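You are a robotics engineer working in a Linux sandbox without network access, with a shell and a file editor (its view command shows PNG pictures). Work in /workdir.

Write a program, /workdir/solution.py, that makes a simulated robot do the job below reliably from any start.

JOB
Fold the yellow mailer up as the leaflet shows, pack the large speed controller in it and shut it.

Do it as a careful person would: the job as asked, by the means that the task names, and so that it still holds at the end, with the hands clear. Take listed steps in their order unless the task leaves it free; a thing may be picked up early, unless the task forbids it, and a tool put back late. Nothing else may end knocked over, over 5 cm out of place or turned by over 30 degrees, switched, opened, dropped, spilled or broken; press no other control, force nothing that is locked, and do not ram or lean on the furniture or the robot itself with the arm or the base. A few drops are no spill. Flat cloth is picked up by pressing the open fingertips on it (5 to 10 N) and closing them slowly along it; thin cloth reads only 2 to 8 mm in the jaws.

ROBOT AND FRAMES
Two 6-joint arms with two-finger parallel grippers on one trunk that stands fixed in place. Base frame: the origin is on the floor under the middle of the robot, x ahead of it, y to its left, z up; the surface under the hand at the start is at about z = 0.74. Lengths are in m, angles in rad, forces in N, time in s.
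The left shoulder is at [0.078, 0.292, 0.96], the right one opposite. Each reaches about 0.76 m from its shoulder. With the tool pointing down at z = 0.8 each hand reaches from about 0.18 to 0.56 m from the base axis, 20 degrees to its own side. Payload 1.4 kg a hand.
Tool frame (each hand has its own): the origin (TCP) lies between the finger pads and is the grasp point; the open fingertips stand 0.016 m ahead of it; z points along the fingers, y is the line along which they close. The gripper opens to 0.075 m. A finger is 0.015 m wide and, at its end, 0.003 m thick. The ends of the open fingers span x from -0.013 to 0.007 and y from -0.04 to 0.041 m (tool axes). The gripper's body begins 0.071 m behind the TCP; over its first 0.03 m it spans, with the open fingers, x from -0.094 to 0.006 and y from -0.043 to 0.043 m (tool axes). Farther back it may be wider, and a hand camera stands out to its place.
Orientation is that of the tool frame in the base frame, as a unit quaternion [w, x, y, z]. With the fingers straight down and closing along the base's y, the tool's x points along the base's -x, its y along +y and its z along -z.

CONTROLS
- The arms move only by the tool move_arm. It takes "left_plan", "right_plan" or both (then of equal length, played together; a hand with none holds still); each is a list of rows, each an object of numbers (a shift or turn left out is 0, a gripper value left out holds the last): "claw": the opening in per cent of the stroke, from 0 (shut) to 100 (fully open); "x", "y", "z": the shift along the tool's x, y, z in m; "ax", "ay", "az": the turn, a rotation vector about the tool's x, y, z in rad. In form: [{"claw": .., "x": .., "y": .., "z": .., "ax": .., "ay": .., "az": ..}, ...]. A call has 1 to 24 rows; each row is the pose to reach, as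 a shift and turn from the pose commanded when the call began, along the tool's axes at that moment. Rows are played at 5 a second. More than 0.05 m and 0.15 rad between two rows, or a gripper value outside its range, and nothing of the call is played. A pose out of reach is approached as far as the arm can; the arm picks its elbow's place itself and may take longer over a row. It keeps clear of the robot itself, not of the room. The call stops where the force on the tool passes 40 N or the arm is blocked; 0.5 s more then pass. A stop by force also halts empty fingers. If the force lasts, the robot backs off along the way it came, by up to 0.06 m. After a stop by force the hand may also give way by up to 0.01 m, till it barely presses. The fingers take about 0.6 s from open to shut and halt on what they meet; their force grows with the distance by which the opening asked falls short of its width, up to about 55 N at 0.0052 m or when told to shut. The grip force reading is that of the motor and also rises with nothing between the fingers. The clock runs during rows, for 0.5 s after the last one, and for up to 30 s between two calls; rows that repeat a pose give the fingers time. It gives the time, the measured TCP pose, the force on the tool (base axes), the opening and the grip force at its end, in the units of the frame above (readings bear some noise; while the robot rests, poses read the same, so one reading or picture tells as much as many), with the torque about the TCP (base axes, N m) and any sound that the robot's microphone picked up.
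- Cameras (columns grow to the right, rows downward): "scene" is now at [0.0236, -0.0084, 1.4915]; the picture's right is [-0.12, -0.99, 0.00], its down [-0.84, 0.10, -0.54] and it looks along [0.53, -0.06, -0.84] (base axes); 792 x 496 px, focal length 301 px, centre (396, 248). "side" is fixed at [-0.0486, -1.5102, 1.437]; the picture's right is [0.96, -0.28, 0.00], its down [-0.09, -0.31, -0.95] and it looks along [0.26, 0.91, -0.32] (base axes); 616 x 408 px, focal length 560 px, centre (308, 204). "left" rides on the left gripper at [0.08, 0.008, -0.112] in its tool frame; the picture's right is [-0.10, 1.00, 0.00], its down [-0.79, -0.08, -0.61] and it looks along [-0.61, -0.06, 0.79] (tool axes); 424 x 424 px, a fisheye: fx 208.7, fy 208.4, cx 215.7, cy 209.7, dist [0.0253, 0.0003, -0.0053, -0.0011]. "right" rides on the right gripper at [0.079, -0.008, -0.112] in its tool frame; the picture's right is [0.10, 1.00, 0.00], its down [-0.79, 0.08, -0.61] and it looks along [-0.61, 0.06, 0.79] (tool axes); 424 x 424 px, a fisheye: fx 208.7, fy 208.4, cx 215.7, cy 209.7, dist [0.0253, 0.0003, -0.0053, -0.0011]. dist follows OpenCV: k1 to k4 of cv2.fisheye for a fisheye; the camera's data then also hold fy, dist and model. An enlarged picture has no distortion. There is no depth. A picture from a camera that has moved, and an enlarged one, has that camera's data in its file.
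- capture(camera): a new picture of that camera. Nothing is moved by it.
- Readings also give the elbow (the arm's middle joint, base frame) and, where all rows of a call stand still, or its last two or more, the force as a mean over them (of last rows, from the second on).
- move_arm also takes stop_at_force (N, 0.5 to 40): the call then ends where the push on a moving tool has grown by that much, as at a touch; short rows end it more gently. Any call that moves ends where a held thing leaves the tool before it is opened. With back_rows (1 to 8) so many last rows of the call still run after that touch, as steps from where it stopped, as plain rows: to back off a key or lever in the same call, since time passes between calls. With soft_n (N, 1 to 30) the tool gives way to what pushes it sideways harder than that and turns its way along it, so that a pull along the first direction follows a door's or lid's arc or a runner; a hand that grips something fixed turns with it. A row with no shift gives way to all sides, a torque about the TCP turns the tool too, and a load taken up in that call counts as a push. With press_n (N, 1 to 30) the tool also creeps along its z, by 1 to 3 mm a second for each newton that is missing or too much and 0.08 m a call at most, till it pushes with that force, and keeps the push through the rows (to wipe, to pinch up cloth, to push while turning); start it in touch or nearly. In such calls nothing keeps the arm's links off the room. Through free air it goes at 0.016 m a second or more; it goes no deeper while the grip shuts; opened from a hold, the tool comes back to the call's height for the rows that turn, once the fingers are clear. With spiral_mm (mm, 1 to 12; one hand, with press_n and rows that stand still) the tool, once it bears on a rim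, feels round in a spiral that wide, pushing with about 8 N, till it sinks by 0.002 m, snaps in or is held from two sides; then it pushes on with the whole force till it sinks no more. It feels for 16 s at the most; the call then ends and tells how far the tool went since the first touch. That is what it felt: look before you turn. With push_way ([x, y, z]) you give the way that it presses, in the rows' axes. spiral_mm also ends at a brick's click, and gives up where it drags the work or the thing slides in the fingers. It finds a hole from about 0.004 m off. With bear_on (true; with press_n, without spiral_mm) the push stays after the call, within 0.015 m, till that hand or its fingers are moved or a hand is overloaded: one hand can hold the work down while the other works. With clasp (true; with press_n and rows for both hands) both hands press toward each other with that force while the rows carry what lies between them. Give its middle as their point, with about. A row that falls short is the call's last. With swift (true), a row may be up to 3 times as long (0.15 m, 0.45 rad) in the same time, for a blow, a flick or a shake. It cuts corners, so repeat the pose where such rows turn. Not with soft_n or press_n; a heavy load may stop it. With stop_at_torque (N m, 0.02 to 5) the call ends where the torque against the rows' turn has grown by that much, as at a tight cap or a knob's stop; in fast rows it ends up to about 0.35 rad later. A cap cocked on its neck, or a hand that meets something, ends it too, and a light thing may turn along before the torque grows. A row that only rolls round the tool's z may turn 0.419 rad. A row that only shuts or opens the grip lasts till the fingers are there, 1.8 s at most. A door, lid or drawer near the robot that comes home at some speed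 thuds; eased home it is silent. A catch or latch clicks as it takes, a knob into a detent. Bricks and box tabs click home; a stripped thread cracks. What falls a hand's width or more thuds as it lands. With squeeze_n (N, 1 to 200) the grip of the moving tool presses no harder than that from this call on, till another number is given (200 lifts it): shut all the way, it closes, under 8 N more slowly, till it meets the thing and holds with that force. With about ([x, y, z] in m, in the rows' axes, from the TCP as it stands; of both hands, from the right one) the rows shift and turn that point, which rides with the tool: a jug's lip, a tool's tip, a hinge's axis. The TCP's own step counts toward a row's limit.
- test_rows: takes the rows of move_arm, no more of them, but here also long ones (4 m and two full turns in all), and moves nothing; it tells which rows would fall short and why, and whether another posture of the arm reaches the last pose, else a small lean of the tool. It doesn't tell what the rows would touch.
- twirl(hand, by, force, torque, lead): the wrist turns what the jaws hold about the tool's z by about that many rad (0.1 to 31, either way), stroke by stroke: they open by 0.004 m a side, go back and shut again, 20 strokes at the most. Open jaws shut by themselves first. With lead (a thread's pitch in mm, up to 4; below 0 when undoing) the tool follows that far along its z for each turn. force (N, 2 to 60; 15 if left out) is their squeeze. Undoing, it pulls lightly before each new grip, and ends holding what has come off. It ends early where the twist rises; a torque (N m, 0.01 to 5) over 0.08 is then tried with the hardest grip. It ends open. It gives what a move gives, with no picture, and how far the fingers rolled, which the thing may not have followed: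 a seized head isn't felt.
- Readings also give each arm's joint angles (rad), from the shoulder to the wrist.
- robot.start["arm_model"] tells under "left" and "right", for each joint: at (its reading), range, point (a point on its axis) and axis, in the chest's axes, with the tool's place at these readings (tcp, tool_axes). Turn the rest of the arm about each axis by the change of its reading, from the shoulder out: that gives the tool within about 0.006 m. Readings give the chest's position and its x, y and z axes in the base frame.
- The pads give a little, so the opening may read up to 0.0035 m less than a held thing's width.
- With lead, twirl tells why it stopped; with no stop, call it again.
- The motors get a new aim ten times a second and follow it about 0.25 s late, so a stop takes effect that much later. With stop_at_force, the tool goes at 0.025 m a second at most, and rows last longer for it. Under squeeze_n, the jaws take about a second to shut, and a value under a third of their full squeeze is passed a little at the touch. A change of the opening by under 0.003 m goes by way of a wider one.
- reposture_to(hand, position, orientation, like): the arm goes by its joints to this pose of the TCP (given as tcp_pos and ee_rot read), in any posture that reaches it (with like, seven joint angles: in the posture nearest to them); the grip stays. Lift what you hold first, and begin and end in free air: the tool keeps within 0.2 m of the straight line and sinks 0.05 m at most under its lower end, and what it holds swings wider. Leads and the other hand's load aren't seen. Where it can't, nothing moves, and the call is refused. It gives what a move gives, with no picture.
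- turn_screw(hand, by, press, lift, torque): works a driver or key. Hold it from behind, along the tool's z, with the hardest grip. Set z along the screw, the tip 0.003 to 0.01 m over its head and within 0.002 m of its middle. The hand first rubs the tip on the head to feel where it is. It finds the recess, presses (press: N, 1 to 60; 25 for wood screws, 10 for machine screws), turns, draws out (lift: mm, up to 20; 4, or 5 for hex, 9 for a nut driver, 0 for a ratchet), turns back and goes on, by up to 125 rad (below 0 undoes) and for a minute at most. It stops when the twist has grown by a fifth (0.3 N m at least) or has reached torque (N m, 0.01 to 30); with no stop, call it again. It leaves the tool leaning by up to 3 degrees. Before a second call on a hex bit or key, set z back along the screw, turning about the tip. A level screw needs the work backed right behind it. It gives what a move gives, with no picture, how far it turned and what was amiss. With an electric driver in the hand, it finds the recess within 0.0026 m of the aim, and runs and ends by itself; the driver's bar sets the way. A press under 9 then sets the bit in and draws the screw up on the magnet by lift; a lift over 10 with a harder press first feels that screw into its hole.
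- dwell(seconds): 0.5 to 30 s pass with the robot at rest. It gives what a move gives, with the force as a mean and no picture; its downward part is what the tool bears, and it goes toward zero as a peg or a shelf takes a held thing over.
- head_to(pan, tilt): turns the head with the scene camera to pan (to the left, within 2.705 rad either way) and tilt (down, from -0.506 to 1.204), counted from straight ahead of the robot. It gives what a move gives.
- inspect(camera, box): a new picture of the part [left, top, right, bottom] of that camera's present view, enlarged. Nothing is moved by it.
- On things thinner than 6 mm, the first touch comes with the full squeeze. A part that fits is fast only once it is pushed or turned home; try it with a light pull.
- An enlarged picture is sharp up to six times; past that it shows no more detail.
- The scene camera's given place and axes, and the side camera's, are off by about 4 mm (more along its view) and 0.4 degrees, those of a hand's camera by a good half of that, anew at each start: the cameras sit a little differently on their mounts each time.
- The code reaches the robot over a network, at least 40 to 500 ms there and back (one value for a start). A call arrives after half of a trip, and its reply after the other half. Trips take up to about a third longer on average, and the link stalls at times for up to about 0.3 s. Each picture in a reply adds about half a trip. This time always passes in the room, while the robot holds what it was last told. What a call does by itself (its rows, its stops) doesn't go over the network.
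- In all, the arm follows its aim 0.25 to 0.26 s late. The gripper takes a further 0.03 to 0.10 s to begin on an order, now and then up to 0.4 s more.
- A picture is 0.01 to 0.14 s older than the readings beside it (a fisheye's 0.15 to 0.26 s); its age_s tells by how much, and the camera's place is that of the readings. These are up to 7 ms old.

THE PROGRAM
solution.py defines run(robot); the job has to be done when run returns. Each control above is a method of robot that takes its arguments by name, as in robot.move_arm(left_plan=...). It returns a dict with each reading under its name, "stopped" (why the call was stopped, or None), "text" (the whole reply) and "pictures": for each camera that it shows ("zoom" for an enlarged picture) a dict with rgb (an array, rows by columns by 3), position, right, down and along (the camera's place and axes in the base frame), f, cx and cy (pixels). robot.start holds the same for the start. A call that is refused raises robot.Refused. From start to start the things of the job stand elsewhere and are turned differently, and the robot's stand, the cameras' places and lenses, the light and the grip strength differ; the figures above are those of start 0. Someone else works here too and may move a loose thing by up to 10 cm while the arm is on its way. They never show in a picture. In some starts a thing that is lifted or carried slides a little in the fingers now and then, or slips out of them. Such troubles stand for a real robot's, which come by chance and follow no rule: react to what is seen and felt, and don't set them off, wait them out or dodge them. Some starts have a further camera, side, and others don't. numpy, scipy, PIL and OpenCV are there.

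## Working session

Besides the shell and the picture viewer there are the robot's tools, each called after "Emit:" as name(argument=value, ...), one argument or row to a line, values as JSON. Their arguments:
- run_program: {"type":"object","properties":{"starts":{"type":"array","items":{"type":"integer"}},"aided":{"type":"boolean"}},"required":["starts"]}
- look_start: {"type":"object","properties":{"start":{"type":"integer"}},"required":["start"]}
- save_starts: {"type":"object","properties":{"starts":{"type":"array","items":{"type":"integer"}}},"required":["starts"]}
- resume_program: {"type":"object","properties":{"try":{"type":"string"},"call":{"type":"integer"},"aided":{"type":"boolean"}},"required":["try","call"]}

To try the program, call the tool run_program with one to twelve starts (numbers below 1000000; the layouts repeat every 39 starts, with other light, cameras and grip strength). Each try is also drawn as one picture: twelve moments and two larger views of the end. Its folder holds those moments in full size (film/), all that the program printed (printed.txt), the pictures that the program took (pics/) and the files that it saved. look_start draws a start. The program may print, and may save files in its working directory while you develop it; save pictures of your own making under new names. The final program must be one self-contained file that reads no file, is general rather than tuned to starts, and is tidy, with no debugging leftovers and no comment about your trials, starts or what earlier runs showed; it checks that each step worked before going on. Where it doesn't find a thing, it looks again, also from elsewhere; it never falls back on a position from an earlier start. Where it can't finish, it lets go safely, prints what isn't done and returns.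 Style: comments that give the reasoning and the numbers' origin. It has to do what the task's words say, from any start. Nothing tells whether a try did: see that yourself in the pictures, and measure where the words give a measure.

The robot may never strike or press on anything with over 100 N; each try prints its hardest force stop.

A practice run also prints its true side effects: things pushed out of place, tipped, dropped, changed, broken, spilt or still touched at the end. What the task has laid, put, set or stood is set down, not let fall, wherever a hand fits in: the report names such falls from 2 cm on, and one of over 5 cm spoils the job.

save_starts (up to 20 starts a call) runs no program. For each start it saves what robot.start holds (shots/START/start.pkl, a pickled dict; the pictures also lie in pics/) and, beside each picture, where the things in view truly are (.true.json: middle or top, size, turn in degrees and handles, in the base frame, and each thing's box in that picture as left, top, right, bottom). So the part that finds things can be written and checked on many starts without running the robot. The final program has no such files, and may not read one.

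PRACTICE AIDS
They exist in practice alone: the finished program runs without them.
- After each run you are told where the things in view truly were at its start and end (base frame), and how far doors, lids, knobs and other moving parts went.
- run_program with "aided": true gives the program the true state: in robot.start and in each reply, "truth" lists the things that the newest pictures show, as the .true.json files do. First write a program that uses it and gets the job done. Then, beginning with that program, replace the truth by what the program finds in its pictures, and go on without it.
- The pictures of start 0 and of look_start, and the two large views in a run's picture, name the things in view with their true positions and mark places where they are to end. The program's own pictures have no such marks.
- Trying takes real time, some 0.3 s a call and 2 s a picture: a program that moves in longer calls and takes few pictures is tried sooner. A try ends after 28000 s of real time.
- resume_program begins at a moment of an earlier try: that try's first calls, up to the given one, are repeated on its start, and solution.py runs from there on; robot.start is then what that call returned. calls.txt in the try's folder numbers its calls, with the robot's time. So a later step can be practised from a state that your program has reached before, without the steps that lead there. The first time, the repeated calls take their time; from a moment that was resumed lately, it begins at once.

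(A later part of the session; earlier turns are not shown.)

View /workdir/view/ends.png

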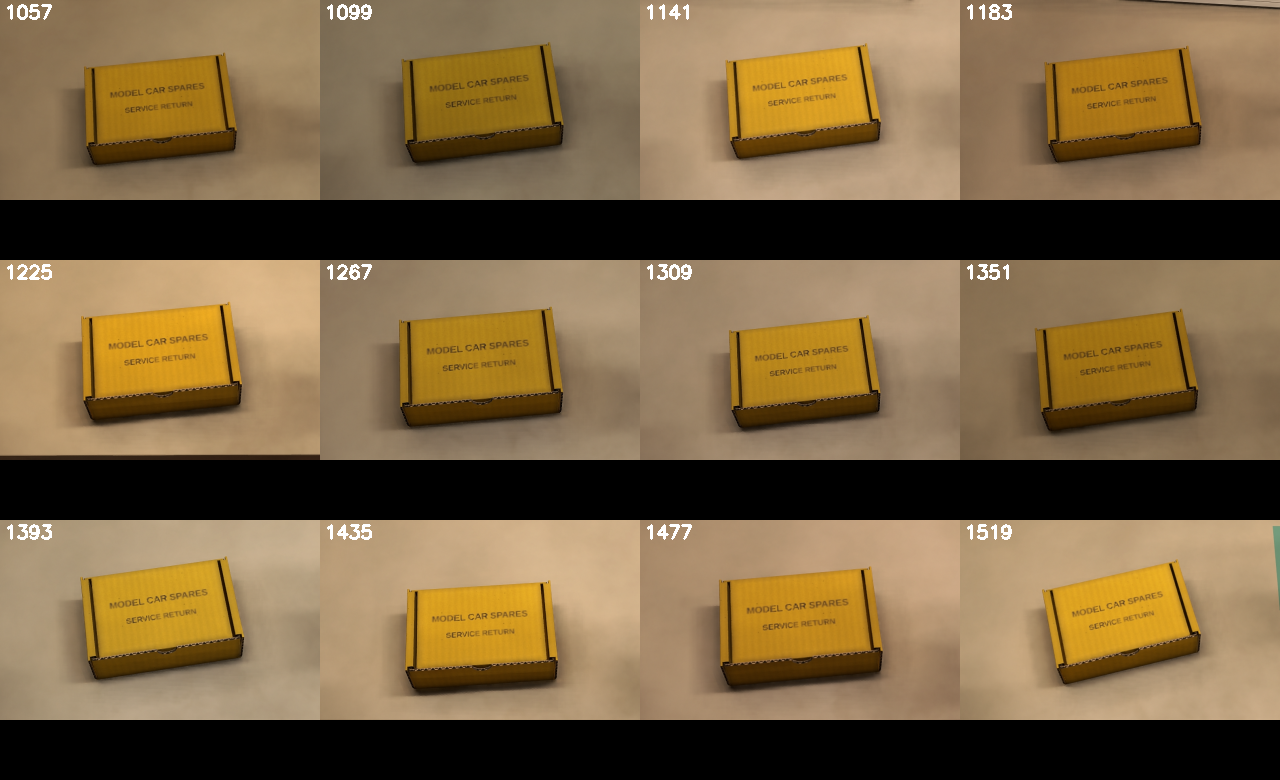

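Emit:
run_program(
  starts=[1601,1643,1685,1727,1769,1811,1853,1895,1937,1979,2021,2063],
)

```text
start 1601: the program ran to its end; ended at 1315 s after 490 calls; force stops 1, the hardest at 40 N; side effects: none; picture: runs/120_start1601/film.png
truly, at the start (base frame, m): yellow mailer middle [0.232, 0.086, 0.741], turned -88.0 degrees; large speed controller middle [0.405, -0.169, 0.758], turned 152.0 degrees; yellow mailer inside top [0.236, 0.086, 0.743], turned -88.0 degrees; yellow mailer left back ear middle [0.305, 0.191, 0.741], turned to 0.0 degrees (shut 90.0, open 0.0); yellow mailer left lid wing middle [0.384, 0.183, 0.741], turned to 0.0 degrees (shut 90.0, open 0.0); yellow mailer right inner wall middle [0.238, -0.083, 0.741], turned to 0.0 degrees (shut 90.0, open 0.0); yellow mailer right wall top middle [0.237, -0.054, 0.741], turned to -0.0 degrees (shut 90.0, open 0.0); yellow mailer right back ear middle [0.312, -0.013, 0.741], turned to 0.0 degrees (shut 90.0, open 0.0); yellow mailer lid middle [0.386, 0.092, 0.741], turned to -0.0 degrees (shut 90.0, open 0.0); yellow mailer back wall middle [0.31, 0.089, 0.741], turned to -0.0 degrees (shut 90.0, open 0.0); yellow mailer right outer wall middle [0.236, -0.024, 0.741], turned to -0.0 degrees (shut 90.0, open 0.0); yellow mailer left outer wall middle [0.228, 0.196, 0.741], turned to -0.0 degrees (shut 90.0, open 0.0); yellow mailer left wall top middle [0.227, 0.226, 0.741], turned to -0.0 degrees (shut 90.0, open 0.0); blue plug middle [0.322, -0.249, 0.746], turned 0.0 degrees; yellow mailer left inner wall middle [0.226, 0.255, 0.741], turned to -0.0 degrees (shut 90.0, open 0.0); orange plug middle [0.267, -0.249, 0.746], turned 0.0 degrees
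truly, at the end (base frame, m): yellow mailer middle [0.395, 0.062, 0.741], turned -84.0 degrees; large speed controller middle [0.399, 0.06, 0.761], turned -174.0 degrees; yellow mailer inside top [0.399, 0.062, 0.743], turned -84.0 degrees; orange lead middle [0.27, -0.365, 0.743]; blue lead middle [0.325, -0.365, 0.743]; red lead middle [0.215, -0.365, 0.743]; orange plug middle [0.267, -0.481, 0.746], turned 180.0 degrees; blue plug middle [0.322, -0.481, 0.746], turned 180.0 degrees; red plug middle [0.212, -0.479, 0.746], turned 180.0 degrees; orange plug middle [0.267, -0.249, 0.746], turned 0.0 degrees; blue plug middle [0.322, -0.249, 0.746], turned 0.0 degrees; red plug middle [0.212, -0.251, 0.746], turned 0.0 degrees; yellow mailer left wall top middle [0.387, 0.142, 0.795], turned to 85.2 degrees (shut 90.0, open 0.0); yellow mailer left front ear middle [0.357, 0.139, 0.767], turned to 89.4 degrees (shut 90.0, open 0.0); yellow mailer left outer wall middle [0.387, 0.145, 0.768], turned to 89.5 degrees (shut 90.0, open 0.0); yellow mailer left inner wall middle [0.387, 0.138, 0.769], turned to 94.0 degrees (shut 90.0, open 0.0)
truly, parts that move: yellow mailer left back ear turns from 90 (shut) to 0 (open) degrees: 0 at the start, -44.9 to 157.4 on the way, 89.4 at the end; yellow mailer left lid wing turns from 90 (shut) to 0 (open) degrees: 0 at the start, 0 to 166.8 on the way, 95.1 at the end; yellow mailer right inner wall turns from 90 (shut) to 0 (open) degrees: 0 at the start, 0 to 108.5 on the way, 94 at the end; yellow mailer right wall top turns from 90 (shut) to 0 (open) degrees: -0 at the start, -3.5 to 99.1 on the way, 85.2 at the end; yellow mailer right back ear turns from 90 (shut) to 0 (open) degrees: 0 at the start, -44.9 to 156.2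 on the way, 89.4 at the end; yellow mailer lid turns from 90 (shut) to 0 (open) degrees: -0 at the start, -4.4 to 91.2 on the way, 91 at the end; yellow mailer back wall turns from 90 (shut) to 0 (open) degrees: -0 at the start, -0 to 152.7 on the way, 91.4 at the end; yellow mailer right outer wall turns from 90 (shut) to 0 (open) degrees: -0 at the start, -1.5 to 90.5 on the way, 89.5 at the end
The mailer is folded, the speed controller is in it and the lid is shut.

start 1643: the program ran to its end; ended at 1192 s after 499 calls; force stops 0; side effects: none; picture: runs/120_start1643/film.png
truly, at the start (base frame, m): yellow mailer middle [0.3, 0.037, 0.741], turned -80.0 degrees; large speed controller middle [0.527, -0.154, 0.758], turned 86.0 degrees; yellow mailer inside top [0.304, 0.038, 0.743], turned -80.0 degrees; yellow mailer left outer wall middle [0.281, 0.146, 0.741], turned to -0.0 degrees (shut 90.0, open 0.0); yellow mailer left wall top middle [0.276, 0.175, 0.741], turned to -0.0 degrees (shut 90.0, open 0.0); yellow mailer left back ear middle [0.358, 0.151, 0.741], turned to 0.0 degrees (shut 90.0, open 0.0); yellow mailer right inner wall middle [0.329, -0.129, 0.741], turned to -0.0 degrees (shut 90.0, open 0.0); yellow mailer left inner wall middle [0.271, 0.204, 0.741], turned to -0.0 degrees (shut 90.0, open 0.0); orange plug middle [0.317, -0.299, 0.746], turned 0.0 degrees; blue plug middle [0.372, -0.299, 0.746], turned 0.0 degrees; yellow mailer right wall top middle [0.324, -0.101, 0.741], turned to -0.0 degrees (shut 90.0, open 0.0); yellow mailer left front ear middle [0.207, 0.125, 0.741], turned to -0.0 degrees (shut 90.0, open 0.0); yellow mailer back wall middle [0.377, 0.051, 0.741], turned to -0.0 degrees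 (shut 90.0, open 0.0); red plug middle [0.262, -0.301, 0.746], turned 0.0 degrees; yellow mailer right outer wall middle [0.319, -0.071, 0.741], turned to -0.0 degrees (shut 90.0, open 0.0); yellow mailer left lid wing middle [0.437, 0.153, 0.741], turned to 0.0 degrees (shut 90.0, open 0.0)
truly, at the end (base frame, m): yellow mailer middle [0.404, 0.06, 0.741], turned -81.0 degrees; large speed controller middle [0.409, 0.065, 0.761], turned 99.0 degrees; yellow mailer inside top [0.408, 0.061, 0.743], turned -81.0 degrees; red lead middle [0.265, -0.415, 0.743]; orange lead middle [0.32, -0.415, 0.743]; red plug middle [0.262, -0.301, 0.746], turned 0.0 degrees; orange plug middle [0.317, -0.299, 0.746], turned 0.0 degrees; blue lead middle [0.375, -0.415, 0.743]; blue plug middle [0.372, -0.299, 0.746], turned 0.0 degrees; red plug middle [0.262, -0.529, 0.746], turned 180.0 degrees; orange plug middle [0.317, -0.531, 0.746], turned 180.0 degrees; blue plug middle [0.372, -0.531, 0.746], turned 180.0 degrees; yellow mailer left wall top middle [0.392, 0.14, 0.795], turned to 85.4 degrees (shut 90.0, open 0.0); yellow mailer left front ear middle [0.363, 0.135, 0.767], turned to 89.4 degrees (shut 90.0, open 0.0); yellow mailer left outer wall middle [0.392, 0.143, 0.768], turned to 89.5 degrees (shut 90.0, open 0.0); yellow mailer left inner wall middle [0.393, 0.136, 0.769], turned to 93.8 degrees (shut 90.0, open 0.0)
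truly, parts that move: yellow mailer left outer wall turns from 90 (shut) to 0 (open) degrees: -0 at the start, -1.4 to 90.6 on the way, 89.5 at the end; yellow mailer left wall top turns from 90 (shut) to 0 (open) degrees: -0 at the start, -3.1 to 98.6 on the way, 85.4 at the end; yellow mailer left back ear turns from 90 (shut) to 0 (open) degrees: 0 at the start, -28.4 to 152.6 on the way, 89.4 at the end; yellow mailer right inner wall turns from 90 (shut) to 0 (open) degrees: -0 at the start, -0.1 to 108.3 on the way, 94 at the end; yellow mailer left inner wall turns from 90 (shut) to 0 (open) degrees: -0 at the start, -0 to 109.2 on the way, 93.8 at the end; yellow mailer right wall top turns from 90 (shut) to 0 (open) degrees: -0 at the start, -3.7 to 98 on the way, 85.2 at the end; yellow mailer left front ear turns from 90 (shut) to 0 (open) degrees: -0 at the start, -27.9 to 154.2 on the way, 89.4 at the end; yellow mailer back wall turns from 90 (shut) to 0 (open) degrees: -0 at the start, -0 to 148.5 on the way, 91.3 at the end
The mailer is folded, the speed controller is in it and the lid is shut.

start 1685: the program ran to its end; ended at 1332 s after 534 calls; force stops 1, the hardest at 40 N; side effects: none; picture: runs/120_start1685/film.png
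truly, at the start (base frame, m): yellow mailer middle [0.416, 0.102, 0.741], turned 126.0 degrees; large speed controller middle [0.479, -0.162, 0.758], turned 62.0 degrees; yellow mailer inside top [0.412, 0.1, 0.743], turned 126.0 degrees; yellow mailer right outer wall middle [0.351, 0.192, 0.741], turned to -0.0 degrees (shut 90.0, open 0.0); yellow mailer right wall top middle [0.334, 0.216, 0.741], turned to -0.0 degrees (shut 90.0, open 0.0); yellow mailer right back ear middle [0.294, 0.141, 0.741], turned to 0.0 degrees (shut 90.0, open 0.0); yellow mailer right inner wall middle [0.317, 0.239, 0.741], turned to -0.0 degrees (shut 90.0, open 0.0); yellow mailer right front ear middle [0.418, 0.23, 0.741], turned to -0.0 degrees (shut 90.0, open 0.0); yellow mailer back wall middle [0.352, 0.057, 0.741], turned to -0.0 degrees (shut 90.0, open 0.0); orange lead middle [0.27, -0.465, 0.743]; yellow mailer front wall middle [0.479, 0.147, 0.741], turned to 0.0 degrees (shut 90.0, open 0.0); blue lead middle [0.325, -0.465, 0.743]; red lead middle [0.215, -0.465, 0.743]; yellow mailer right lid wing middle [0.236, 0.086, 0.741], turned to 0.0 degrees (shut 90.0, open 0.0); orange plug middle [0.267, -0.349, 0.746], turned 0.0 degrees; blue plug middle [0.322, -0.349, 0.746], turned 0.0 degrees
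truly, at the end (base frame, m): yellow mailer middle [0.404, 0.061, 0.741], turned -84.0 degrees; large speed controller middle [0.407, 0.058, 0.761], turned 7.0 degrees; yellow mailer inside top [0.408, 0.061, 0.743], turned -84.0 degrees; orange plug middle [0.267, -0.349, 0.746], turned 0.0 degrees; blue plug middle [0.322, -0.349, 0.746], turned 0.0 degrees; red plug middle [0.212, -0.351, 0.746], turned 0.0 degrees; orange lead middle [0.27, -0.465, 0.743]; blue lead middle [0.325, -0.465, 0.743]; red lead middle [0.215, -0.465, 0.743]; orange plug middle [0.267, -0.581, 0.746], turned 180.0 degrees; blue plug middle [0.322, -0.581, 0.746], turned 180.0 degrees; red plug middle [0.212, -0.579, 0.746], turned 180.0 degrees; yellow mailer left wall top middle [0.395, 0.14, 0.795], turned to 85.3 degrees (shut 90.0, open 0.0); yellow mailer left front ear middle [0.366, 0.137, 0.767], turned to 89.4 degrees (shut 90.0, open 0.0); yellow mailer left outer wall middle [0.395, 0.144, 0.768], turned to 89.5 degrees (shut 90.0, open 0.0); yellow mailer left inner wall middle [0.396, 0.137, 0.769], turned to 93.9 degrees (shut 90.0, open 0.0)
truly, parts that move: yellow mailer right outer wall turns from 90 (shut) to 0 (open) degrees: -0 at the start, -1.3 to 90.5 on the way, 89.5 at the end; yellow mailer right wall top turns from 90 (shut) to 0 (open) degrees: -0 at the start, -3.2 to 98.2 on the way, 85.3 at the end; yellow mailer right back ear turns from 90 (shut) to 0 (open) degrees: 0 at the start, -26.4 to 155 on the way, 89.4 at the end; yellow mailer right inner wall turns from 90 (shut) to 0 (open) degrees: -0 at the start, -0.2 to 109.2 on the way, 93.8 at the end; yellow mailer right front ear turns from 90 (shut) to 0 (open) degrees: -0 at the start, -31.3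 to 148.8 on the way, 89.4 at the end; yellow mailer back wall turns from 90 (shut) to 0 (open) degrees: -0 at the start, -0 to 147.5 on the way, 91.4 at the end; yellow mailer front wall turns from 90 (shut) to 0 (open) degrees: 0 at the start, 0 to 147.7 on the way, 89 at the end; yellow mailer right lid wing turns from 90 (shut) to 0 (open) degrees: 0 at the start, 0 to 165.3 on the way, 93.9 at the end
The mailer is folded, the speed controller is in it and the lid is shut.

start 1727: the program ran to its end; ended at 1309 s after 518 calls; force stops 0; side effects: none; picture: runs/120_start1727/film.png
truly, at the start (base frame, m): yellow mailer middle [0.359, -0.026, 0.741], turned -150.0 degrees; large speed controller middle [0.419, -0.333, 0.758], turned -144.0 degrees; yellow mailer inside top [0.361, -0.029, 0.743], turned -150.0 degrees; yellow mailer right lid wing middle [0.358, -0.206, 0.741], turned to 0.0 degrees (shut 90.0, open 0.0); yellow mailer right back ear middle [0.309, -0.143, 0.741], turned to 0.0 degrees (shut 90.0, open 0.0); yellow mailer lid middle [0.437, -0.16, 0.741], turned to -0.0 degrees (shut 90.0, open 0.0); yellow mailer front wall middle [0.321, 0.041, 0.741], turned to 0.0 degrees (shut 90.0, open 0.0); yellow mailer tuck flap middle [0.473, -0.223, 0.741], turned to -0.0 degrees (shut 90.0, open 0.0); yellow mailer back wall middle [0.399, -0.094, 0.741], turned to -0.0 degrees (shut 90.0, open 0.0); yellow mailer right wall top middle [0.238, -0.096, 0.741], turned to -0.0 degrees (shut 90.0, open 0.0); yellow mailer right front ear middle [0.233, -0.011, 0.741], turned to -0.0 degrees (shut 90.0, open 0.0); yellow mailer right outer wall middle [0.264, -0.081, 0.741], turned to -0.0 degrees (shut 90.0, open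 0.0); yellow mailer right inner wall middle [0.213, -0.11, 0.741], turned to -0.0 degrees (shut 90.0, open 0.0); blue plug middle [0.322, -0.399, 0.746], turned 0.0 degrees; orange plug middle [0.267, -0.399, 0.746], turned 0.0 degrees; yellow mailer left front ear middle [0.41, 0.092, 0.741], turned to -0.0 degrees (shut 90.0, open 0.0)
truly, at the end (base frame, m): yellow mailer middle [0.398, 0.067, 0.741], turned -81.0 degrees; large speed controller middle [0.405, 0.061, 0.761], turned -169.0 degrees; yellow mailer inside top [0.402, 0.067, 0.743], turned -81.0 degrees; orange plug middle [0.267, -0.399, 0.746], turned 0.0 degrees; blue plug middle [0.322, -0.399, 0.746], turned 0.0 degrees; red plug middle [0.212, -0.401, 0.746], turned 0.0 degrees; orange lead middle [0.27, -0.515, 0.743]; blue lead middle [0.325, -0.515, 0.743]; red lead middle [0.215, -0.515, 0.743]; yellow mailer left wall top middle [0.386, 0.146, 0.795], turned to 85.5 degrees (shut 90.0, open 0.0); yellow mailer left front ear middle [0.357, 0.142, 0.767], turned to 89.4 degrees (shut 90.0, open 0.0); yellow mailer left outer wall middle [0.386, 0.149, 0.768], turned to 89.5 degrees (shut 90.0, open 0.0); yellow mailer left inner wall middle [0.387, 0.142, 0.769], turned to 93.7 degrees (shut 90.0, open 0.0); yellow mailer left lid wing middle [0.388, 0.136, 0.773], turned to 95.3 degrees (shut 90.0, open 0.0); yellow mailer left back ear middle [0.414, 0.15, 0.766], turned to 89.4 degrees (shut 90.0, open 0.0); orange plug middle [0.267, -0.631, 0.746], turned 180.0 degrees
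truly, parts that move: yellow mailer right lid wing turns from 90 (shut) to 0 (open) degrees: 0 at the start, 0 to 163.8 on the way, 92.5 at the end; yellow mailer right back ear turns from 90 (shut) to 0 (open) degrees: 0 at the start, -27.5 to 154.3 on the way, 89.4 at the end; yellow mailer lid turns from 90 (shut) to 0 (open) degrees: -0 at the start, -3.3 to 91.2 on the way, 91 at the end; yellow mailer front wall turns from 90 (shut) to 0 (open) degrees: 0 at the start, 0 to 143.6 on the way, 89 at the end; yellow mailer tuck flap turns from 90 (shut) to 0 (open) degrees: -0 at the start, -4.7 to 121.9 on the way, 88.5 at the end; yellow mailer back wall turns from 90 (shut) to 0 (open) degrees: -0 at the start, -0 to 147.8 on the way, 91.4 at the end; yellow mailer right wall top turns from 90 (shut) to 0 (open) degrees: -0 at the start, -3.5 to 98 on the way, 85.4 at the end; yellow mailer right front ear turns from 90 (shut) to 0 (open) degrees: -0 at the start, -20.7 to 146.3 on the way, 89.4 at the end
The mailer is folded, the speed controller is in it and the lid is shut.

start 1769: the program ran to its end; ended at 1262 s after 534 calls; force stops 0; side effects: none; picture: runs/120_start1769/film.png
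truly, at the start (base frame, m): yellow mailer middle [0.474, 0.024, 0.741], turned -15.0 degrees; large speed controller middle [0.47, -0.179, 0.758], turned 76.0 degrees; yellow mailer inside top [0.475, 0.028, 0.743], turned -15.0 degrees; yellow mailer left inner wall middle [0.311, 0.068, 0.741], turned to -0.0 degrees (shut 90.0, open 0.0); yellow mailer left wall top middle [0.339, 0.06, 0.741], turned to -0.0 degrees (shut 90.0, open 0.0); red plug middle [0.312, -0.579, 0.746], turned 180.0 degrees; yellow mailer left outer wall middle [0.367, 0.052, 0.741], turned to -0.0 degrees (shut 90.0, open 0.0); orange plug middle [0.367, -0.581, 0.746], turned 180.0 degrees; red lead middle [0.315, -0.465, 0.743]; yellow mailer left back ear middle [0.395, 0.124, 0.741], turned to 0.0 degrees (shut 90.0, open 0.0); orange lead middle [0.37, -0.465, 0.743]; blue plug middle [0.422, -0.581, 0.746], turned 180.0 degrees; yellow mailer left front ear middle [0.355, -0.024, 0.741], turned to -0.0 degrees (shut 90.0, open 0.0); blue lead middle [0.425, -0.465, 0.743]; yellow mailer left lid wing middle [0.426, 0.198, 0.741], turned to 0.0 degrees (shut 90.0, open 0.0); yellow mailer back wall middle [0.494, 0.1, 0.741], turned to -0.0 degrees (shut 90.0, open 0.0)
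truly, at the end (base frame, m): yellow mailer middle [0.401, 0.065, 0.741], turned -83.0 degrees; large speed controller middle [0.417, 0.061, 0.761], turned 9.0 degrees; yellow mailer inside top [0.405, 0.066, 0.743], turned -83.0 degrees; red plug middle [0.312, -0.351, 0.746], turned 0.0 degrees; red lead middle [0.315, -0.465, 0.743]; orange plug middle [0.367, -0.349, 0.746], turned 0.0 degrees; orange lead middle [0.37, -0.465, 0.743]; blue plug middle [0.422, -0.349, 0.746], turned 0.0 degrees; blue lead middle [0.425, -0.465, 0.743]; red plug middle [0.312, -0.579, 0.746], turned 180.0 degrees; yellow mailer left wall top middle [0.391, 0.145, 0.795], turned to 85.3 degrees (shut 90.0, open 0.0); orange plug middle [0.367, -0.581, 0.746], turned 180.0 degrees; yellow mailer left front ear middle [0.362, 0.141, 0.767], turned to 89.4 degrees (shut 90.0, open 0.0); yellow mailer left outer wall middle [0.391, 0.148, 0.768], turned to 89.5 degrees (shut 90.0, open 0.0); yellow mailer left inner wall middle [0.392, 0.141, 0.769], turned to 93.9 degrees (shut 90.0, open 0.0); yellow mailer left lid wing middle [0.393, 0.136, 0.773], turned to 93.3 degrees (shut 90.0, open 0.0)
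truly, parts that move: yellow mailer left inner wall turns from 90 (shut) to 0 (open) degrees: -0 at the start, -0 to 109 on the way, 93.9 at the end; yellow mailer left wall top turns from 90 (shut) to 0 (open) degrees: -0 at the start, -3 to 98.8 on the way, 85.3 at the end; yellow mailer left outer wall turns from 90 (shut) to 0 (open) degrees: -0 at the start, -1.3 to 90.5 on the way, 89.5 at the end; yellow mailer left back ear turns from 90 (shut) to 0 (open) degrees: 0 at the start, -27.8 to 152.9 on the way, 89.4 at the end; yellow mailer left front ear turns from 90 (shut) to 0 (open) degrees: -0 at the start, -28.1 to 153.9 on the way, 89.4 at the end; yellow mailer left lid wing turns from 90 (shut) to 0 (open) degrees: 0 at the start, 0 to 164.3 on the way, 93.3 at the end; yellow mailer back wall turns from 90 (shut) to 0 (open) degrees: -0 at the start, -0 to 148.2 on the way, 91.4 at the end; yellow mailer tuck flap turns from 90 (shut) to 0 (open) degrees: -0 at the start, -4.1 to 118.6 on the way, 88.6 at the end
The mailer is folded, the speed controller is in it and the lid is shut.

start 1811: the program ran to its end; ended at 1431 s after 526 calls; force stops 2, the hardest at 40 N; side effects: none; picture: runs/120_start1811/film.png
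truly, at the start (base frame, m): yellow mailer middle [0.384, 0.1, 0.741], turned -49.0 degrees; large speed controller middle [0.225, -0.046, 0.758], turned -85.0 degrees; yellow mailer inside top [0.387, 0.103, 0.743], turned -49.0 degrees; yellow mailer front wall middle [0.325, 0.049, 0.741], turned to 0.0 degrees (shut 90.0, open 0.0); yellow mailer left outer wall middle [0.311, 0.183, 0.741], turned to -0.0 degrees (shut 90.0, open 0.0); yellow mailer left back ear middle [0.374, 0.228, 0.741], turned to 0.0 degrees (shut 90.0, open 0.0); yellow mailer right front ear middle [0.393, -0.027, 0.741], turned to -0.0 degrees (shut 90.0, open 0.0); yellow mailer left wall top middle [0.292, 0.206, 0.741], turned to -0.0 degrees (shut 90.0, open 0.0); yellow mailer left inner wall middle [0.273, 0.228, 0.741], turned to -0.0 degrees (shut 90.0, open 0.0); yellow mailer left front ear middle [0.259, 0.127, 0.741], turned to -0.0 degrees (shut 90.0, open 0.0); yellow mailer back wall middle [0.443, 0.152, 0.741], turned to -0.0 degrees (shut 90.0, open 0.0); yellow mailer left lid wing middle [0.441, 0.271, 0.741], turned to 0.0 degrees (shut 90.0, open 0.0); yellow mailer lid middle [0.5, 0.202, 0.741], turned to -0.0 degrees (shut 90.0, open 0.0); yellow mailer right outer wall middle [0.456, 0.017, 0.741], turned to -0.0 degrees (shut 90.0, open 0.0); yellow mailer right wall top middle [0.475, -0.005, 0.741], turned to -0.0 degrees (shut 90.0, open 0.0); yellow mailer right inner wall middle [0.494, -0.027, 0.741], turned to -0.0 degrees (shut 90.0, open 0.0)
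truly, at the end (base frame, m): yellow mailer middle [0.402, 0.061, 0.741], turned -82.0 degrees; large speed controller middle [0.407, 0.056, 0.761], turned -77.0 degrees; yellow mailer inside top [0.406, 0.061, 0.743], turned -82.0 degrees; orange plug middle [0.267, -0.349, 0.746], turned 0.0 degrees; blue plug middle [0.322, -0.349, 0.746], turned 0.0 degrees; red plug middle [0.212, -0.351, 0.746], turned 0.0 degrees; orange lead middle [0.27, -0.465, 0.743]; blue lead middle [0.325, -0.465, 0.743]; red lead middle [0.215, -0.465, 0.743]; orange plug middle [0.267, -0.581, 0.746], turned 180.0 degrees; blue plug middle [0.322, -0.581, 0.746], turned 180.0 degrees; red plug middle [0.212, -0.579, 0.746], turned 180.0 degrees; yellow mailer left wall top middle [0.391, 0.14, 0.795], turned to 85.4 degrees (shut 90.0, open 0.0); yellow mailer left front ear middle [0.362, 0.136, 0.767], turned to 89.4 degrees (shut 90.0, open 0.0); yellow mailer left outer wall middle [0.391, 0.144, 0.768], turned to 89.5 degrees (shut 90.0, open 0.0); yellow mailer left inner wall middle [0.392, 0.137, 0.769], turned to 93.8 degrees (shut 90.0, open 0.0)
truly, parts that move: yellow mailer front wall turns from 90 (shut) to 0 (open) degrees: 0 at the start, 0 to 147.3 on the way, 89.1 at the end; yellow mailer left outer wall turns from 90 (shut) to 0 (open) degrees: -0 at the start, -1.5 to 90.5 on the way, 89.5 at the end; yellow mailer left back ear turns from 90 (shut) to 0 (open) degrees: 0 at the start, -27.8 to 155.6 on the way, 89.4 at the end; yellow mailer right front ear turns from 90 (shut) to 0 (open) degrees: -0 at the start, -29.5 to 151.8 on the way, 89.4 at the end; yellow mailer left wall top turns from 90 (shut) to 0 (open) degrees: -0 at the start, -3 to 98.9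 on the way, 85.4 at the end; yellow mailer left inner wall turns from 90 (shut) to 0 (open) degrees: -0 at the start, -0 to 109.1 on the way, 93.8 at the end; yellow mailer left front ear turns from 90 (shut) to 0 (open) degrees: -0 at the start, -29.5 to 152.4 on the way, 89.4 at the end; yellow mailer back wall turns from 90 (shut) to 0 (open) degrees: -0 at the start, -0 to 148.3 on the way, 91.3 at the end
The mailer is folded, the speed controller is in it and the lid is shut.

start 1853: the program ran to its end; ended at 1192 s after 496 calls; force stops 0; side effects: none; picture: runs/120_start1853/film.png
truly, at the start (base frame, m): yellow mailer middle [0.301, 0.225, 0.741], turned -112.0 degrees; large speed controller middle [0.5, 0.01, 0.758], turned 150.0 degrees; yellow mailer inside top [0.305, 0.223, 0.743], turned -112.0 degrees; orange lead middle [0.32, -0.315, 0.743]; red lead middle [0.265, -0.315, 0.743]; orange plug middle [0.317, -0.431, 0.746], turned 180.0 degrees; blue lead middle [0.375, -0.315, 0.743]; red plug middle [0.262, -0.429, 0.746], turned 180.0 degrees; blue plug middle [0.372, -0.431, 0.746], turned 180.0 degrees; orange plug middle [0.317, -0.199, 0.746], turned 0.0 degrees; red plug middle [0.262, -0.201, 0.746], turned 0.0 degrees; blue plug middle [0.372, -0.199, 0.746], turned 0.0 degrees; yellow mailer left front ear middle [0.268, 0.348, 0.741], turned to -0.0 degrees (shut 90.0, open 0.0); yellow mailer left wall top middle [0.353, 0.355, 0.741], turned to -0.0 degrees (shut 90.0, open 0.0); yellow mailer left outer wall middle [0.342, 0.327, 0.741], turned to -0.0 degrees (shut 90.0, open 0.0); yellow mailer left inner wall middle [0.364, 0.382, 0.741], turned to -0.0 degrees (shut 90.0, open 0.0)
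truly, at the end (base frame, m): yellow mailer middle [0.404, 0.065, 0.741], turned -85.0 degrees; large speed controller middle [0.41, 0.065, 0.761], turned 95.0 degrees; yellow mailer inside top [0.408, 0.066, 0.743], turned -85.0 degrees; red plug middle [0.262, -0.429, 0.746], turned 180.0 degrees; orange plug middle [0.317, -0.431, 0.746], turned 180.0 degrees; red lead middle [0.265, -0.315, 0.743]; orange lead middle [0.32, -0.315, 0.743]; blue plug middle [0.372, -0.431, 0.746], turned 180.0 degrees; blue lead middle [0.375, -0.315, 0.743]; red plug middle [0.262, -0.201, 0.746], turned 0.0 degrees; orange plug middle [0.317, -0.199, 0.746], turned 0.0 degrees; blue plug middle [0.372, -0.199, 0.746], turned 0.0 degrees; yellow mailer left wall top middle [0.397, 0.145, 0.795], turned to 85.6 degrees (shut 90.0, open 0.0); yellow mailer left front ear middle [0.367, 0.142, 0.767], turned to 89.4 degrees (shut 90.0, open 0.0); yellow mailer left outer wall middle [0.396, 0.148, 0.768], turned to 89.5 degrees (shut 90.0, open 0.0); yellow mailer left inner wall middle [0.397, 0.141, 0.769], turned to 93.6 degrees (shut 90.0, open 0.0)
truly, parts that move: yellow mailer left front ear turns from 90 (shut) to 0 (open) degrees: -0 at the start, -30.2 to 150.2 on the way, 89.4 at the end; yellow mailer left wall top turns from 90 (shut) to 0 (open) degrees: -0 at the start, -2.9 to 99.1 on the way, 85.6 at the end; yellow mailer left outer wall turns from 90 (shut) to 0 (open) degrees: -0 at the start, -1.4 to 90.5 on the way, 89.5 at the end; yellow mailer left inner wall turns from 90 (shut) to 0 (open) degrees: -0 at the start, -0 to 103.9 on the way, 93.6 at the end; yellow mailer front wall turns from 90 (shut) to 0 (open) degrees: 0 at the start, 0 to 147.4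 on the way, 89.1 at the end; yellow mailer left back ear turns from 90 (shut) to 0 (open) degrees: 0 at the start, -41.7 to 154.7 on the way, 89.4 at the end; yellow mailer back wall turns from 90 (shut) to 0 (open) degrees: -0 at the start, -0 to 152.1 on the way, 91.4 at the end; yellow mailer lid turns from 90 (shut) to 0 (open) degrees: -0 at the start, -3.2 to 91.3 on the way, 91.2 at the end
The mailer is folded, the speed controller is in it and the lid is shut.

start 1895: the program ran to its end; ended at 831 s after 388 calls; force stops 0; side effects: none; picture: runs/120_start1895/film.png
truly, at the start (base frame, m): yellow mailer middle [0.326, 0.329, 0.741], turned -105.0 degrees; large speed controller middle [0.286, -0.036, 0.758], turned -164.0 degrees; yellow mailer inside top [0.33, 0.328, 0.743], turned -105.0 degrees; yellow mailer right inner wall middle [0.281, 0.166, 0.741], turned to -0.0 degrees (shut 90.0, open 0.0); yellow mailer right wall top middle [0.289, 0.194, 0.741], turned to -0.0 degrees (shut 90.0, open 0.0); yellow mailer left front ear middle [0.279, 0.448, 0.741], turned to -0.0 degrees (shut 90.0, open 0.0); yellow mailer front wall middle [0.251, 0.349, 0.741], turned to 0.0 degrees (shut 90.0, open 0.0); yellow mailer right outer wall middle [0.297, 0.223, 0.741], turned to -0.0 degrees (shut 90.0, open 0.0); yellow mailer left outer wall middle [0.355, 0.435, 0.741], turned to -0.0 degrees (shut 90.0, open 0.0); yellow mailer left wall top middle [0.363, 0.463, 0.741], turned to -0.0 degrees (shut 90.0, open 0.0); yellow mailer right back ear middle [0.373, 0.21, 0.741], turned to 0.0 degrees (shut 90.0, open 0.0); yellow mailer left inner wall middle [0.371, 0.491, 0.741], turned to -0.0 degrees (shut 90.0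, open 0.0); orange plug middle [0.267, -0.199, 0.746], turned 0.0 degrees; yellow mailer right front ear middle [0.225, 0.251, 0.741], turned to -0.0 degrees (shut 90.0, open 0.0); red plug middle [0.212, -0.201, 0.746], turned 0.0 degrees; blue plug middle [0.322, -0.199, 0.746], turned 0.0 degrees
truly, at the end (base frame, m): yellow mailer middle [0.382, 0.067, 0.741], turned -91.0 degrees; large speed controller middle [0.571, -0.081, 0.758], turned 101.0 degrees; yellow mailer inside top [0.386, 0.067, 0.743], turned -91.0 degrees; blue plug middle [0.322, -0.199, 0.746], turned 0.0 degrees; yellow mailer right inner wall middle [0.38, -0.102, 0.744], turned to 7.6 degrees (shut 90.0, open 0.0); yellow mailer left inner wall middle [0.385, 0.236, 0.744], turned to 6.3 degrees (shut 90.0, open 0.0); orange plug middle [0.267, -0.199, 0.746], turned 0.0 degrees; yellow mailer left wall top middle [0.385, 0.207, 0.742], turned to -1.3 degrees (shut 90.0, open 0.0); yellow mailer right wall top middle [0.38, -0.073, 0.742], turned to -1.3 degrees (shut 90.0, open 0.0); yellow mailer left front ear middle [0.326, 0.17, 0.766], turned to -12.6 degrees (shut 90.0, open 0.0); yellow mailer right front ear middle [0.323, -0.034, 0.766], turned to -12.6 degrees (shut 90.0, open 0.0); yellow mailer right lid wing middle [0.447, -0.025, 0.844], turned to 0.0 degrees (shut 90.0, open 0.0); yellow mailer left lid wing middle [0.45, 0.157, 0.844], turned to 0.1 degrees (shut 90.0, open 0.0); yellow mailer left outer wall middle [0.384, 0.177, 0.742], turned to 0.1 degrees (shut 90.0, open 0.0); yellow mailer right outer wall middle [0.381, -0.043, 0.742], turned to 0.1 degrees (shut 90.0, open 0.0); red plug middle [0.212, -0.201, 0.746], turned 0.0 degrees
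truly, parts that move: yellow mailer right inner wall turns from 90 (shut) to 0 (open) degrees: -0 at the start, -0 to 25.8 on the way, 7.6 at the end; yellow mailer right wall top turns from 90 (shut) to 0 (open) degrees: -0 at the start, -3.8 to 9.7 on the way, -1.3 at the end; yellow mailer left front ear turns from 90 (shut) to 0 (open) degrees: -0 at the start, -28 to 1.4 on the way, -12.6 at the end; yellow mailer front wall turns from 90 (shut) to 0 (open) degrees: 0 at the start, 0 to 146.9 on the way, 86.3 at the end; yellow mailer right outer wall turns from 90 (shut) to 0 (open) degrees: -0 at the start, -1.7 to 0.4 on the way, 0.1 at the end; yellow mailer left outer wall turns from 90 (shut) to 0 (open) degrees: -0 at the start, -1.5 to 1.5 on the way, 0.1 at the end; yellow mailer left wall top turns from 90 (shut) to 0 (open) degrees: -0 at the start, -2.9 to 10.8 on the way, -1.3 at the end; yellow mailer right back ear turns from 90 (shut) to 0 (open) degrees: 0 at the start, -27.8 to 0 on the way, -11.8 at the end
The mailer is not packed and shut: could not slide the mailer on: it did not stay so.

start 1937: the program ran to its end; ended at 1242 s after 514 calls; force stops 0; side effects: none; picture: runs/120_start1937/film.png
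truly, at the start (base frame, m): yellow mailer middle [0.267, 0.003, 0.741], turned -97.0 degrees; large speed controller middle [0.489, -0.249, 0.758], turned 83.0 degrees; yellow mailer inside top [0.271, 0.002, 0.743], turned -97.0 degrees; yellow mailer left back ear middle [0.355, 0.095, 0.741], turned to 0.0 degrees (shut 90.0, open 0.0); yellow mailer left outer wall middle [0.28, 0.112, 0.741], turned to -0.0 degrees (shut 90.0, open 0.0); yellow mailer left wall top middle [0.284, 0.142, 0.741], turned to -0.0 degrees (shut 90.0, open 0.0); yellow mailer left inner wall middle [0.287, 0.171, 0.741], turned to -0.0 degrees (shut 90.0, open 0.0); yellow mailer right lid wing middle [0.41, -0.106, 0.741], turned to 0.0 degrees (shut 90.0, open 0.0); yellow mailer right back ear middle [0.331, -0.108, 0.741], turned to 0.0 degrees (shut 90.0, open 0.0); yellow mailer back wall middle [0.345, -0.006, 0.741], turned to -0.0 degrees (shut 90.0, open 0.0); yellow mailer left lid wing middle [0.432, 0.075, 0.741], turned to 0.0 degrees (shut 90.0, open 0.0); yellow mailer left front ear middle [0.203, 0.114, 0.741], turned to -0.0 degrees (shut 90.0, open 0.0); yellow mailer right inner wall middle [0.247, -0.165, 0.741], turned to -0.0 degrees (shut 90.0, open 0.0); yellow mailer right wall top middle [0.25, -0.136, 0.741], turned to -0.0 degrees (shut 90.0, open 0.0); yellow mailer lid middle [0.42, -0.016, 0.741], turned to -0.0 degrees (shut 90.0, open 0.0); yellow mailer right outer wall middle [0.254, -0.106, 0.741], turned to -0.0 degrees (shut 90.0, open 0.0)
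truly, at the end (base frame, m): yellow mailer middle [0.393, 0.079, 0.741], turned -84.0 degrees; large speed controller middle [0.399, 0.076, 0.761], turned 97.0 degrees; yellow mailer inside top [0.397, 0.079, 0.743], turned -84.0 degrees; orange plug middle [0.267, -0.399, 0.746], turned 0.0 degrees; blue plug middle [0.322, -0.399, 0.746], turned 0.0 degrees; red plug middle [0.212, -0.401, 0.746], turned 0.0 degrees; orange lead middle [0.27, -0.515, 0.743]; blue lead middle [0.325, -0.515, 0.743]; red lead middle [0.215, -0.515, 0.743]; yellow mailer left wall top middle [0.385, 0.159, 0.795], turned to 85.8 degrees (shut 90.0, open 0.0); yellow mailer left front ear middle [0.356, 0.156, 0.767], turned to 89.4 degrees (shut 90.0, open 0.0); yellow mailer left outer wall middle [0.385, 0.162, 0.768], turned to 89.5 degrees (shut 90.0, open 0.0); yellow mailer left inner wall middle [0.385, 0.155, 0.769], turned to 93.4 degrees (shut 90.0, open 0.0); yellow mailer left lid wing middle [0.386, 0.15, 0.773], turned to 93.6 degrees (shut 90.0, open 0.0); yellow mailer left back ear middle [0.413, 0.162, 0.766], turned to 89.4 degrees (shut 90.0, open 0.0); orange plug middle [0.267, -0.631, 0.746], turned 180.0 degrees
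truly, parts that move: yellow mailer left back ear turns from 90 (shut) to 0 (open) degrees: 0 at the start, -24.9 to 158.2 on the way, 89.4 at the end; yellow mailer left outer wall turns from 90 (shut) to 0 (open) degrees: -0 at the start, -1.3 to 90.4 on the way, 89.5 at the end; yellow mailer left wall top turns from 90 (shut) to 0 (open) degrees: -0 at the start, -3 to 98.2 on the way, 85.8 at the end; yellow mailer left inner wall turns from 90 (shut) to 0 (open) degrees: -0 at the start, -0 to 99.3 on the way, 93.4 at the end; yellow mailer right lid wing turns from 90 (shut) to 0 (open) degrees: 0 at the start, -0.7 to 165.8 on the way, 94.4 at the end; yellow mailer right back ear turns from 90 (shut) to 0 (open) degrees: 0 at the start, -24.9 to 153 on the way, 89.4 at the end; yellow mailer back wall turns from 90 (shut) to 0 (open) degrees: -0 at the start, -0 to 146.9 on the way, 91.4 at the end; yellow mailer left lid wing turns from 90 (shut) to 0 (open) degrees: 0 at the start, 0 to 165.7 on the way, 93.6 at the end
The mailer is folded, the speed controller is in it and the lid is shut.

start 1979: the program ran to its end; ended at 1200 s after 495 calls; force stops 0; side effects: none; picture: runs/120_start1979/film.png
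truly, at the start (base frame, m): yellow mailer middle [0.428, 0.113, 0.741], turned 12.0 degrees; large speed controller middle [0.48, -0.231, 0.758], turned 161.0 degrees; yellow mailer inside top [0.427, 0.117, 0.743], turned 12.0 degrees; yellow mailer left front ear middle [0.345, 0.016, 0.741], turned to -0.0 degrees (shut 90.0, open 0.0); yellow mailer left wall top middle [0.291, 0.083, 0.741], turned to -0.0 degrees (shut 90.0, open 0.0); yellow mailer left inner wall middle [0.263, 0.077, 0.741], turned to -0.0 degrees (shut 90.0, open 0.0); yellow mailer left outer wall middle [0.321, 0.089, 0.741], turned to -0.0 degrees (shut 90.0, open 0.0); yellow mailer front wall middle [0.445, 0.037, 0.741], turned to 0.0 degrees (shut 90.0, open 0.0); yellow mailer left back ear middle [0.312, 0.166, 0.741], turned to 0.0 degrees (shut 90.0, open 0.0); yellow mailer left lid wing middle [0.306, 0.245, 0.741], turned to 0.0 degrees (shut 90.0, open 0.0); orange plug middle [0.317, -0.349, 0.746], turned 0.0 degrees; yellow mailer back wall middle [0.411, 0.189, 0.741], turned to -0.0 degrees (shut 90.0, open 0.0); blue plug middle [0.372, -0.349, 0.746], turned 0.0 degrees; red plug middle [0.262, -0.351, 0.746], turned 0.0 degrees; yellow mailer right front ear middle [0.544, 0.06, 0.741], turned to -0.0 degrees (shut 90.0, open 0.0); yellow mailer lid middle [0.395, 0.264, 0.741], turned to -0.0 degrees (shut 90.0, open 0.0)
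truly, at the end (base frame, m): yellow mailer middle [0.408, 0.072, 0.741], turned -85.0 degrees; large speed controller middle [0.419, 0.072, 0.761], turned -172.0 degrees; yellow mailer inside top [0.412, 0.072, 0.743], turned -85.0 degrees; red plug middle [0.262, -0.351, 0.746], turned 0.0 degrees; orange plug middle [0.317, -0.349, 0.746], turned 0.0 degrees; red lead middle [0.265, -0.465, 0.743]; orange lead middle [0.32, -0.465, 0.743]; blue plug middle [0.372, -0.349, 0.746], turned 0.0 degrees; blue lead middle [0.375, -0.465, 0.743]; red plug middle [0.262, -0.579, 0.746], turned 180.0 degrees; orange plug middle [0.317, -0.581, 0.746], turned 180.0 degrees; yellow mailer left wall top middle [0.401, 0.152, 0.795], turned to 85.4 degrees (shut 90.0, open 0.0); blue plug middle [0.372, -0.581, 0.746], turned 180.0 degrees; yellow mailer left front ear middle [0.371, 0.149, 0.767], turned to 89.4 degrees (shut 90.0, open 0.0); yellow mailer left outer wall middle [0.4, 0.155, 0.768], turned to 89.5 degrees (shut 90.0, open 0.0); yellow mailer left inner wall middle [0.401, 0.148, 0.769], turned to 93.8 degrees (shut 90.0, open 0.0)
truly, parts that move: yellow mailer left front ear turns from 90 (shut) to 0 (open) degrees: -0 at the start, -68.8 to 157.1 on the way, 89.4 at the end; yellow mailer left wall top turns from 90 (shut) to 0 (open) degrees: -0 at the start, -2.6 to 99.2 on the way, 85.4 at the end; yellow mailer left inner wall turns from 90 (shut) to 0 (open) degrees: -0 at the start, -0 to 106.6 on the way, 93.8 at the end; yellow mailer left outer wall turns from 90 (shut) to 0 (open) degrees: -0 at the start, -1 to 90.5 on the way, 89.5 at the end; yellow mailer front wall turns from 90 (shut) to 0 (open) degrees: 0 at the start, 0 to 158 on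 the way, 89.1 at the end; yellow mailer left back ear turns from 90 (shut) to 0 (open) degrees: 0 at the start, -45 to 155.4 on the way, 89.4 at the end; yellow mailer left lid wing turns from 90 (shut) to 0 (open) degrees: 0 at the start, 0 to 170.7 on the way, 93.7 at the end; yellow mailer back wall turns from 90 (shut) to 0 (open) degrees: -0 at the start, -0 to 152.8 on the way, 91.4 at the end
The mailer is folded, the speed controller is in it and the lid is shut.

start 2021: the program ran to its end; ended at 1264 s after 483 calls; force stops 0; side effects: none; picture: runs/120_start2021/film.png
truly, at the start (base frame, m): yellow mailer middle [0.429, 0.141, 0.741], turned -111.0 degrees; large speed controller middle [0.545, -0.133, 0.758], turned -125.0 degrees; yellow mailer inside top [0.433, 0.14, 0.743], turned -111.0 degrees; red lead middle [0.315, -0.465, 0.743]; red plug middle [0.312, -0.351, 0.746], turned 0.0 degrees; yellow mailer front wall middle [0.357, 0.169, 0.741], turned to 0.0 degrees (shut 90.0, open 0.0); yellow mailer left front ear middle [0.395, 0.264, 0.741], turned to -0.0 degrees (shut 90.0, open 0.0); orange lead middle [0.37, -0.465, 0.743]; orange plug middle [0.367, -0.349, 0.746], turned 0.0 degrees; blue lead middle [0.425, -0.465, 0.743]; red plug middle [0.312, -0.579, 0.746], turned 180.0 degrees; yellow mailer left outer wall middle [0.469, 0.244, 0.741], turned to -0.0 degrees (shut 90.0, open 0.0); blue plug middle [0.422, -0.349, 0.746], turned 0.0 degrees; yellow mailer left wall top middle [0.48, 0.272, 0.741], turned to -0.0 degrees (shut 90.0, open 0.0); orange plug middle [0.367, -0.581, 0.746], turned 180.0 degrees; yellow mailer right front ear middle [0.321, 0.074, 0.741], turned to 0.0 degrees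 (shut 90.0, open 0.0)
truly, at the end (base frame, m): yellow mailer middle [0.398, 0.074, 0.741], turned -85.0 degrees; large speed controller middle [0.404, 0.073, 0.761], turned -176.0 degrees; yellow mailer inside top [0.402, 0.075, 0.743], turned -85.0 degrees; red plug middle [0.312, -0.351, 0.746], turned 0.0 degrees; orange plug middle [0.367, -0.349, 0.746], turned 0.0 degrees; red lead middle [0.315, -0.465, 0.743]; orange lead middle [0.37, -0.465, 0.743]; blue plug middle [0.422, -0.349, 0.746], turned 0.0 degrees; blue lead middle [0.425, -0.465, 0.743]; red plug middle [0.312, -0.579, 0.746], turned 180.0 degrees; yellow mailer left wall top middle [0.39, 0.154, 0.795], turned to 85.3 degrees (shut 90.0, open 0.0); orange plug middle [0.367, -0.581, 0.746], turned 180.0 degrees; yellow mailer left front ear middle [0.36, 0.151, 0.767], turned to 89.4 degrees (shut 90.0, open 0.0); yellow mailer left outer wall middle [0.39, 0.158, 0.768], turned to 89.5 degrees (shut 90.0, open 0.0); yellow mailer left inner wall middle [0.39, 0.15, 0.769], turned to 93.9 degrees (shut 90.0, open 0.0); yellow mailer left lid wing middle [0.391, 0.145, 0.773], turned to 93.9 degrees (shut 90.0, open 0.0)
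truly, parts that move: yellow mailer front wall turns from 90 (shut) to 0 (open) degrees: 0 at the start, 0 to 147.1 on the way, 88.2 at the end; yellow mailer left front ear turns from 90 (shut) to 0 (open) degrees: -0 at the start, -28.7 to 150.1 on the way, 89.4 at the end; yellow mailer left outer wall turns from 90 (shut) to 0 (open) degrees: -0 at the start, -1.2 to 90.5 on the way, 89.5 at the end; yellow mailer left wall top turns from 90 (shut) to 0 (open) degrees: -0 at the start, -2.9 to 99 on the way, 85.3 at the end; yellow mailer right front ear turns from 90 (shut) to 0 (open) degrees: 0 at the start, -28.7 to 151.3 on the way, 89.4 at the end; yellow mailer left inner wall turns from 90 (shut) to 0 (open) degrees: -0 at the start, -0 to 110.7 on the way, 93.9 at the end; yellow mailer back wall turns from 90 (shut) to 0 (open) degrees: 0 at the start, 0 to 152.4 on the way, 91.4 at the end; yellow mailer left back ear turns from 90 (shut) to 0 (open) degrees: 0 at the start, -43.1 to 156.7 on the way, 89.4 at the end
The mailer is folded, the speed controller is in it and the lid is shut.

start 2063: the program ran to its end; ended at 1237 s after 509 calls; force stops 0; side effects: none; picture: runs/120_start2063/film.png
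truly, at the start (base frame, m): yellow mailer middle [0.32, 0.068, 0.741], turned -63.0 degrees; large speed controller middle [0.483, -0.074, 0.758], turned -172.0 degrees; yellow mailer inside top [0.324, 0.07, 0.743], turned -63.0 degrees; blue plug middle [0.372, -0.531, 0.746], turned 180.0 degrees; orange plug middle [0.317, -0.531, 0.746], turned 180.0 degrees; orange lead middle [0.32, -0.415, 0.743]; blue lead middle [0.375, -0.415, 0.743]; red plug middle [0.262, -0.529, 0.746], turned 180.0 degrees; red lead middle [0.265, -0.415, 0.743]; yellow mailer left outer wall middle [0.271, 0.166, 0.741], turned to -0.0 degrees (shut 90.0, open 0.0); yellow mailer left wall top middle [0.257, 0.192, 0.741], turned to -0.0 degrees (shut 90.0, open 0.0); yellow mailer left back ear middle [0.342, 0.194, 0.741], turned to 0.0 degrees (shut 90.0, open 0.0); yellow mailer left inner wall middle [0.244, 0.218, 0.741], turned to -0.0 degrees (shut 90.0, open 0.0); blue plug middle [0.372, -0.299, 0.746], turned 0.0 degrees; orange plug middle [0.317, -0.299, 0.746], turned 0.0 degrees; yellow mailer left front ear middle [0.206, 0.124, 0.741], turned to -0.0 degrees (shut 90.0, open 0.0)
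truly, at the end (base frame, m): yellow mailer middle [0.394, 0.067, 0.741], turned -84.0 degrees; yellow mailer inside top [0.398, 0.068, 0.743], turned -84.0 degrees; red lead middle [0.265, -0.415, 0.743]; orange lead middle [0.32, -0.415, 0.743]; red plug middle [0.262, -0.301, 0.746], turned 0.0 degrees; orange plug middle [0.317, -0.299, 0.746], turned 0.0 degrees; blue lead middle [0.375, -0.415, 0.743]; blue plug middle [0.372, -0.299, 0.746], turned 0.0 degrees; red plug middle [0.262, -0.529, 0.746], turned 180.0 degrees; orange plug middle [0.317, -0.531, 0.746], turned 180.0 degrees; blue plug middle [0.372, -0.531, 0.746], turned 180.0 degrees; yellow mailer left wall top middle [0.385, 0.147, 0.795], turned to 85.4 degrees (shut 90.0, open 0.0); yellow mailer left front ear middle [0.355, 0.143, 0.767], turned to 89.4 degrees (shut 90.0, open 0.0); yellow mailer left outer wall middle [0.385, 0.15, 0.768], turned to 89.5 degrees (shut 90.0, open 0.0); yellow mailer left inner wall middle [0.386, 0.143, 0.769], turned to 93.8 degrees (shut 90.0, open 0.0); yellow mailer left lid wing middle [0.387, 0.137, 0.773], turned to 94.2 degrees (shut 90.0, open 0.0)
truly, parts that move: yellow mailer left outer wall turns from 90 (shut) to 0 (open) degrees: -0 at the start, -1.5 to 90.5 on the way, 89.5 at the end; yellow mailer left wall top turns from 90 (shut) to 0 (open) degrees: -0 at the start, -3.3 to 98.2 on the way, 85.4 at the end; yellow mailer left back ear turns from 90 (shut) to 0 (open) degrees: 0 at the start, -25.2 to 150 on the way, 89.4 at the end; yellow mailer left inner wall turns from 90 (shut) to 0 (open) degrees: -0 at the start, -0 to 107.9 on the way, 93.8 at the end; yellow mailer left front ear turns from 90 (shut) to 0 (open) degrees: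 -0 at the start, -31.5 to 153.6 on the way, 89.4 at the end; yellow mailer left lid wing turns from 90 (shut) to 0 (open) degrees: 0 at the start, 0 to 165.4 on the way, 94.2 at the end; yellow mailer back wall turns from 90 (shut) to 0 (open) degrees: -0 at the start, -0 to 147.1 on the way, 91.4 at the end; yellow mailer right back ear turns from 90 (shut) to 0 (open) degrees: 0 at the start, -25.2 to 153 on the way, 89.4 at the end
The mailer is folded, the speed controller is in it and the lid is shut.
```

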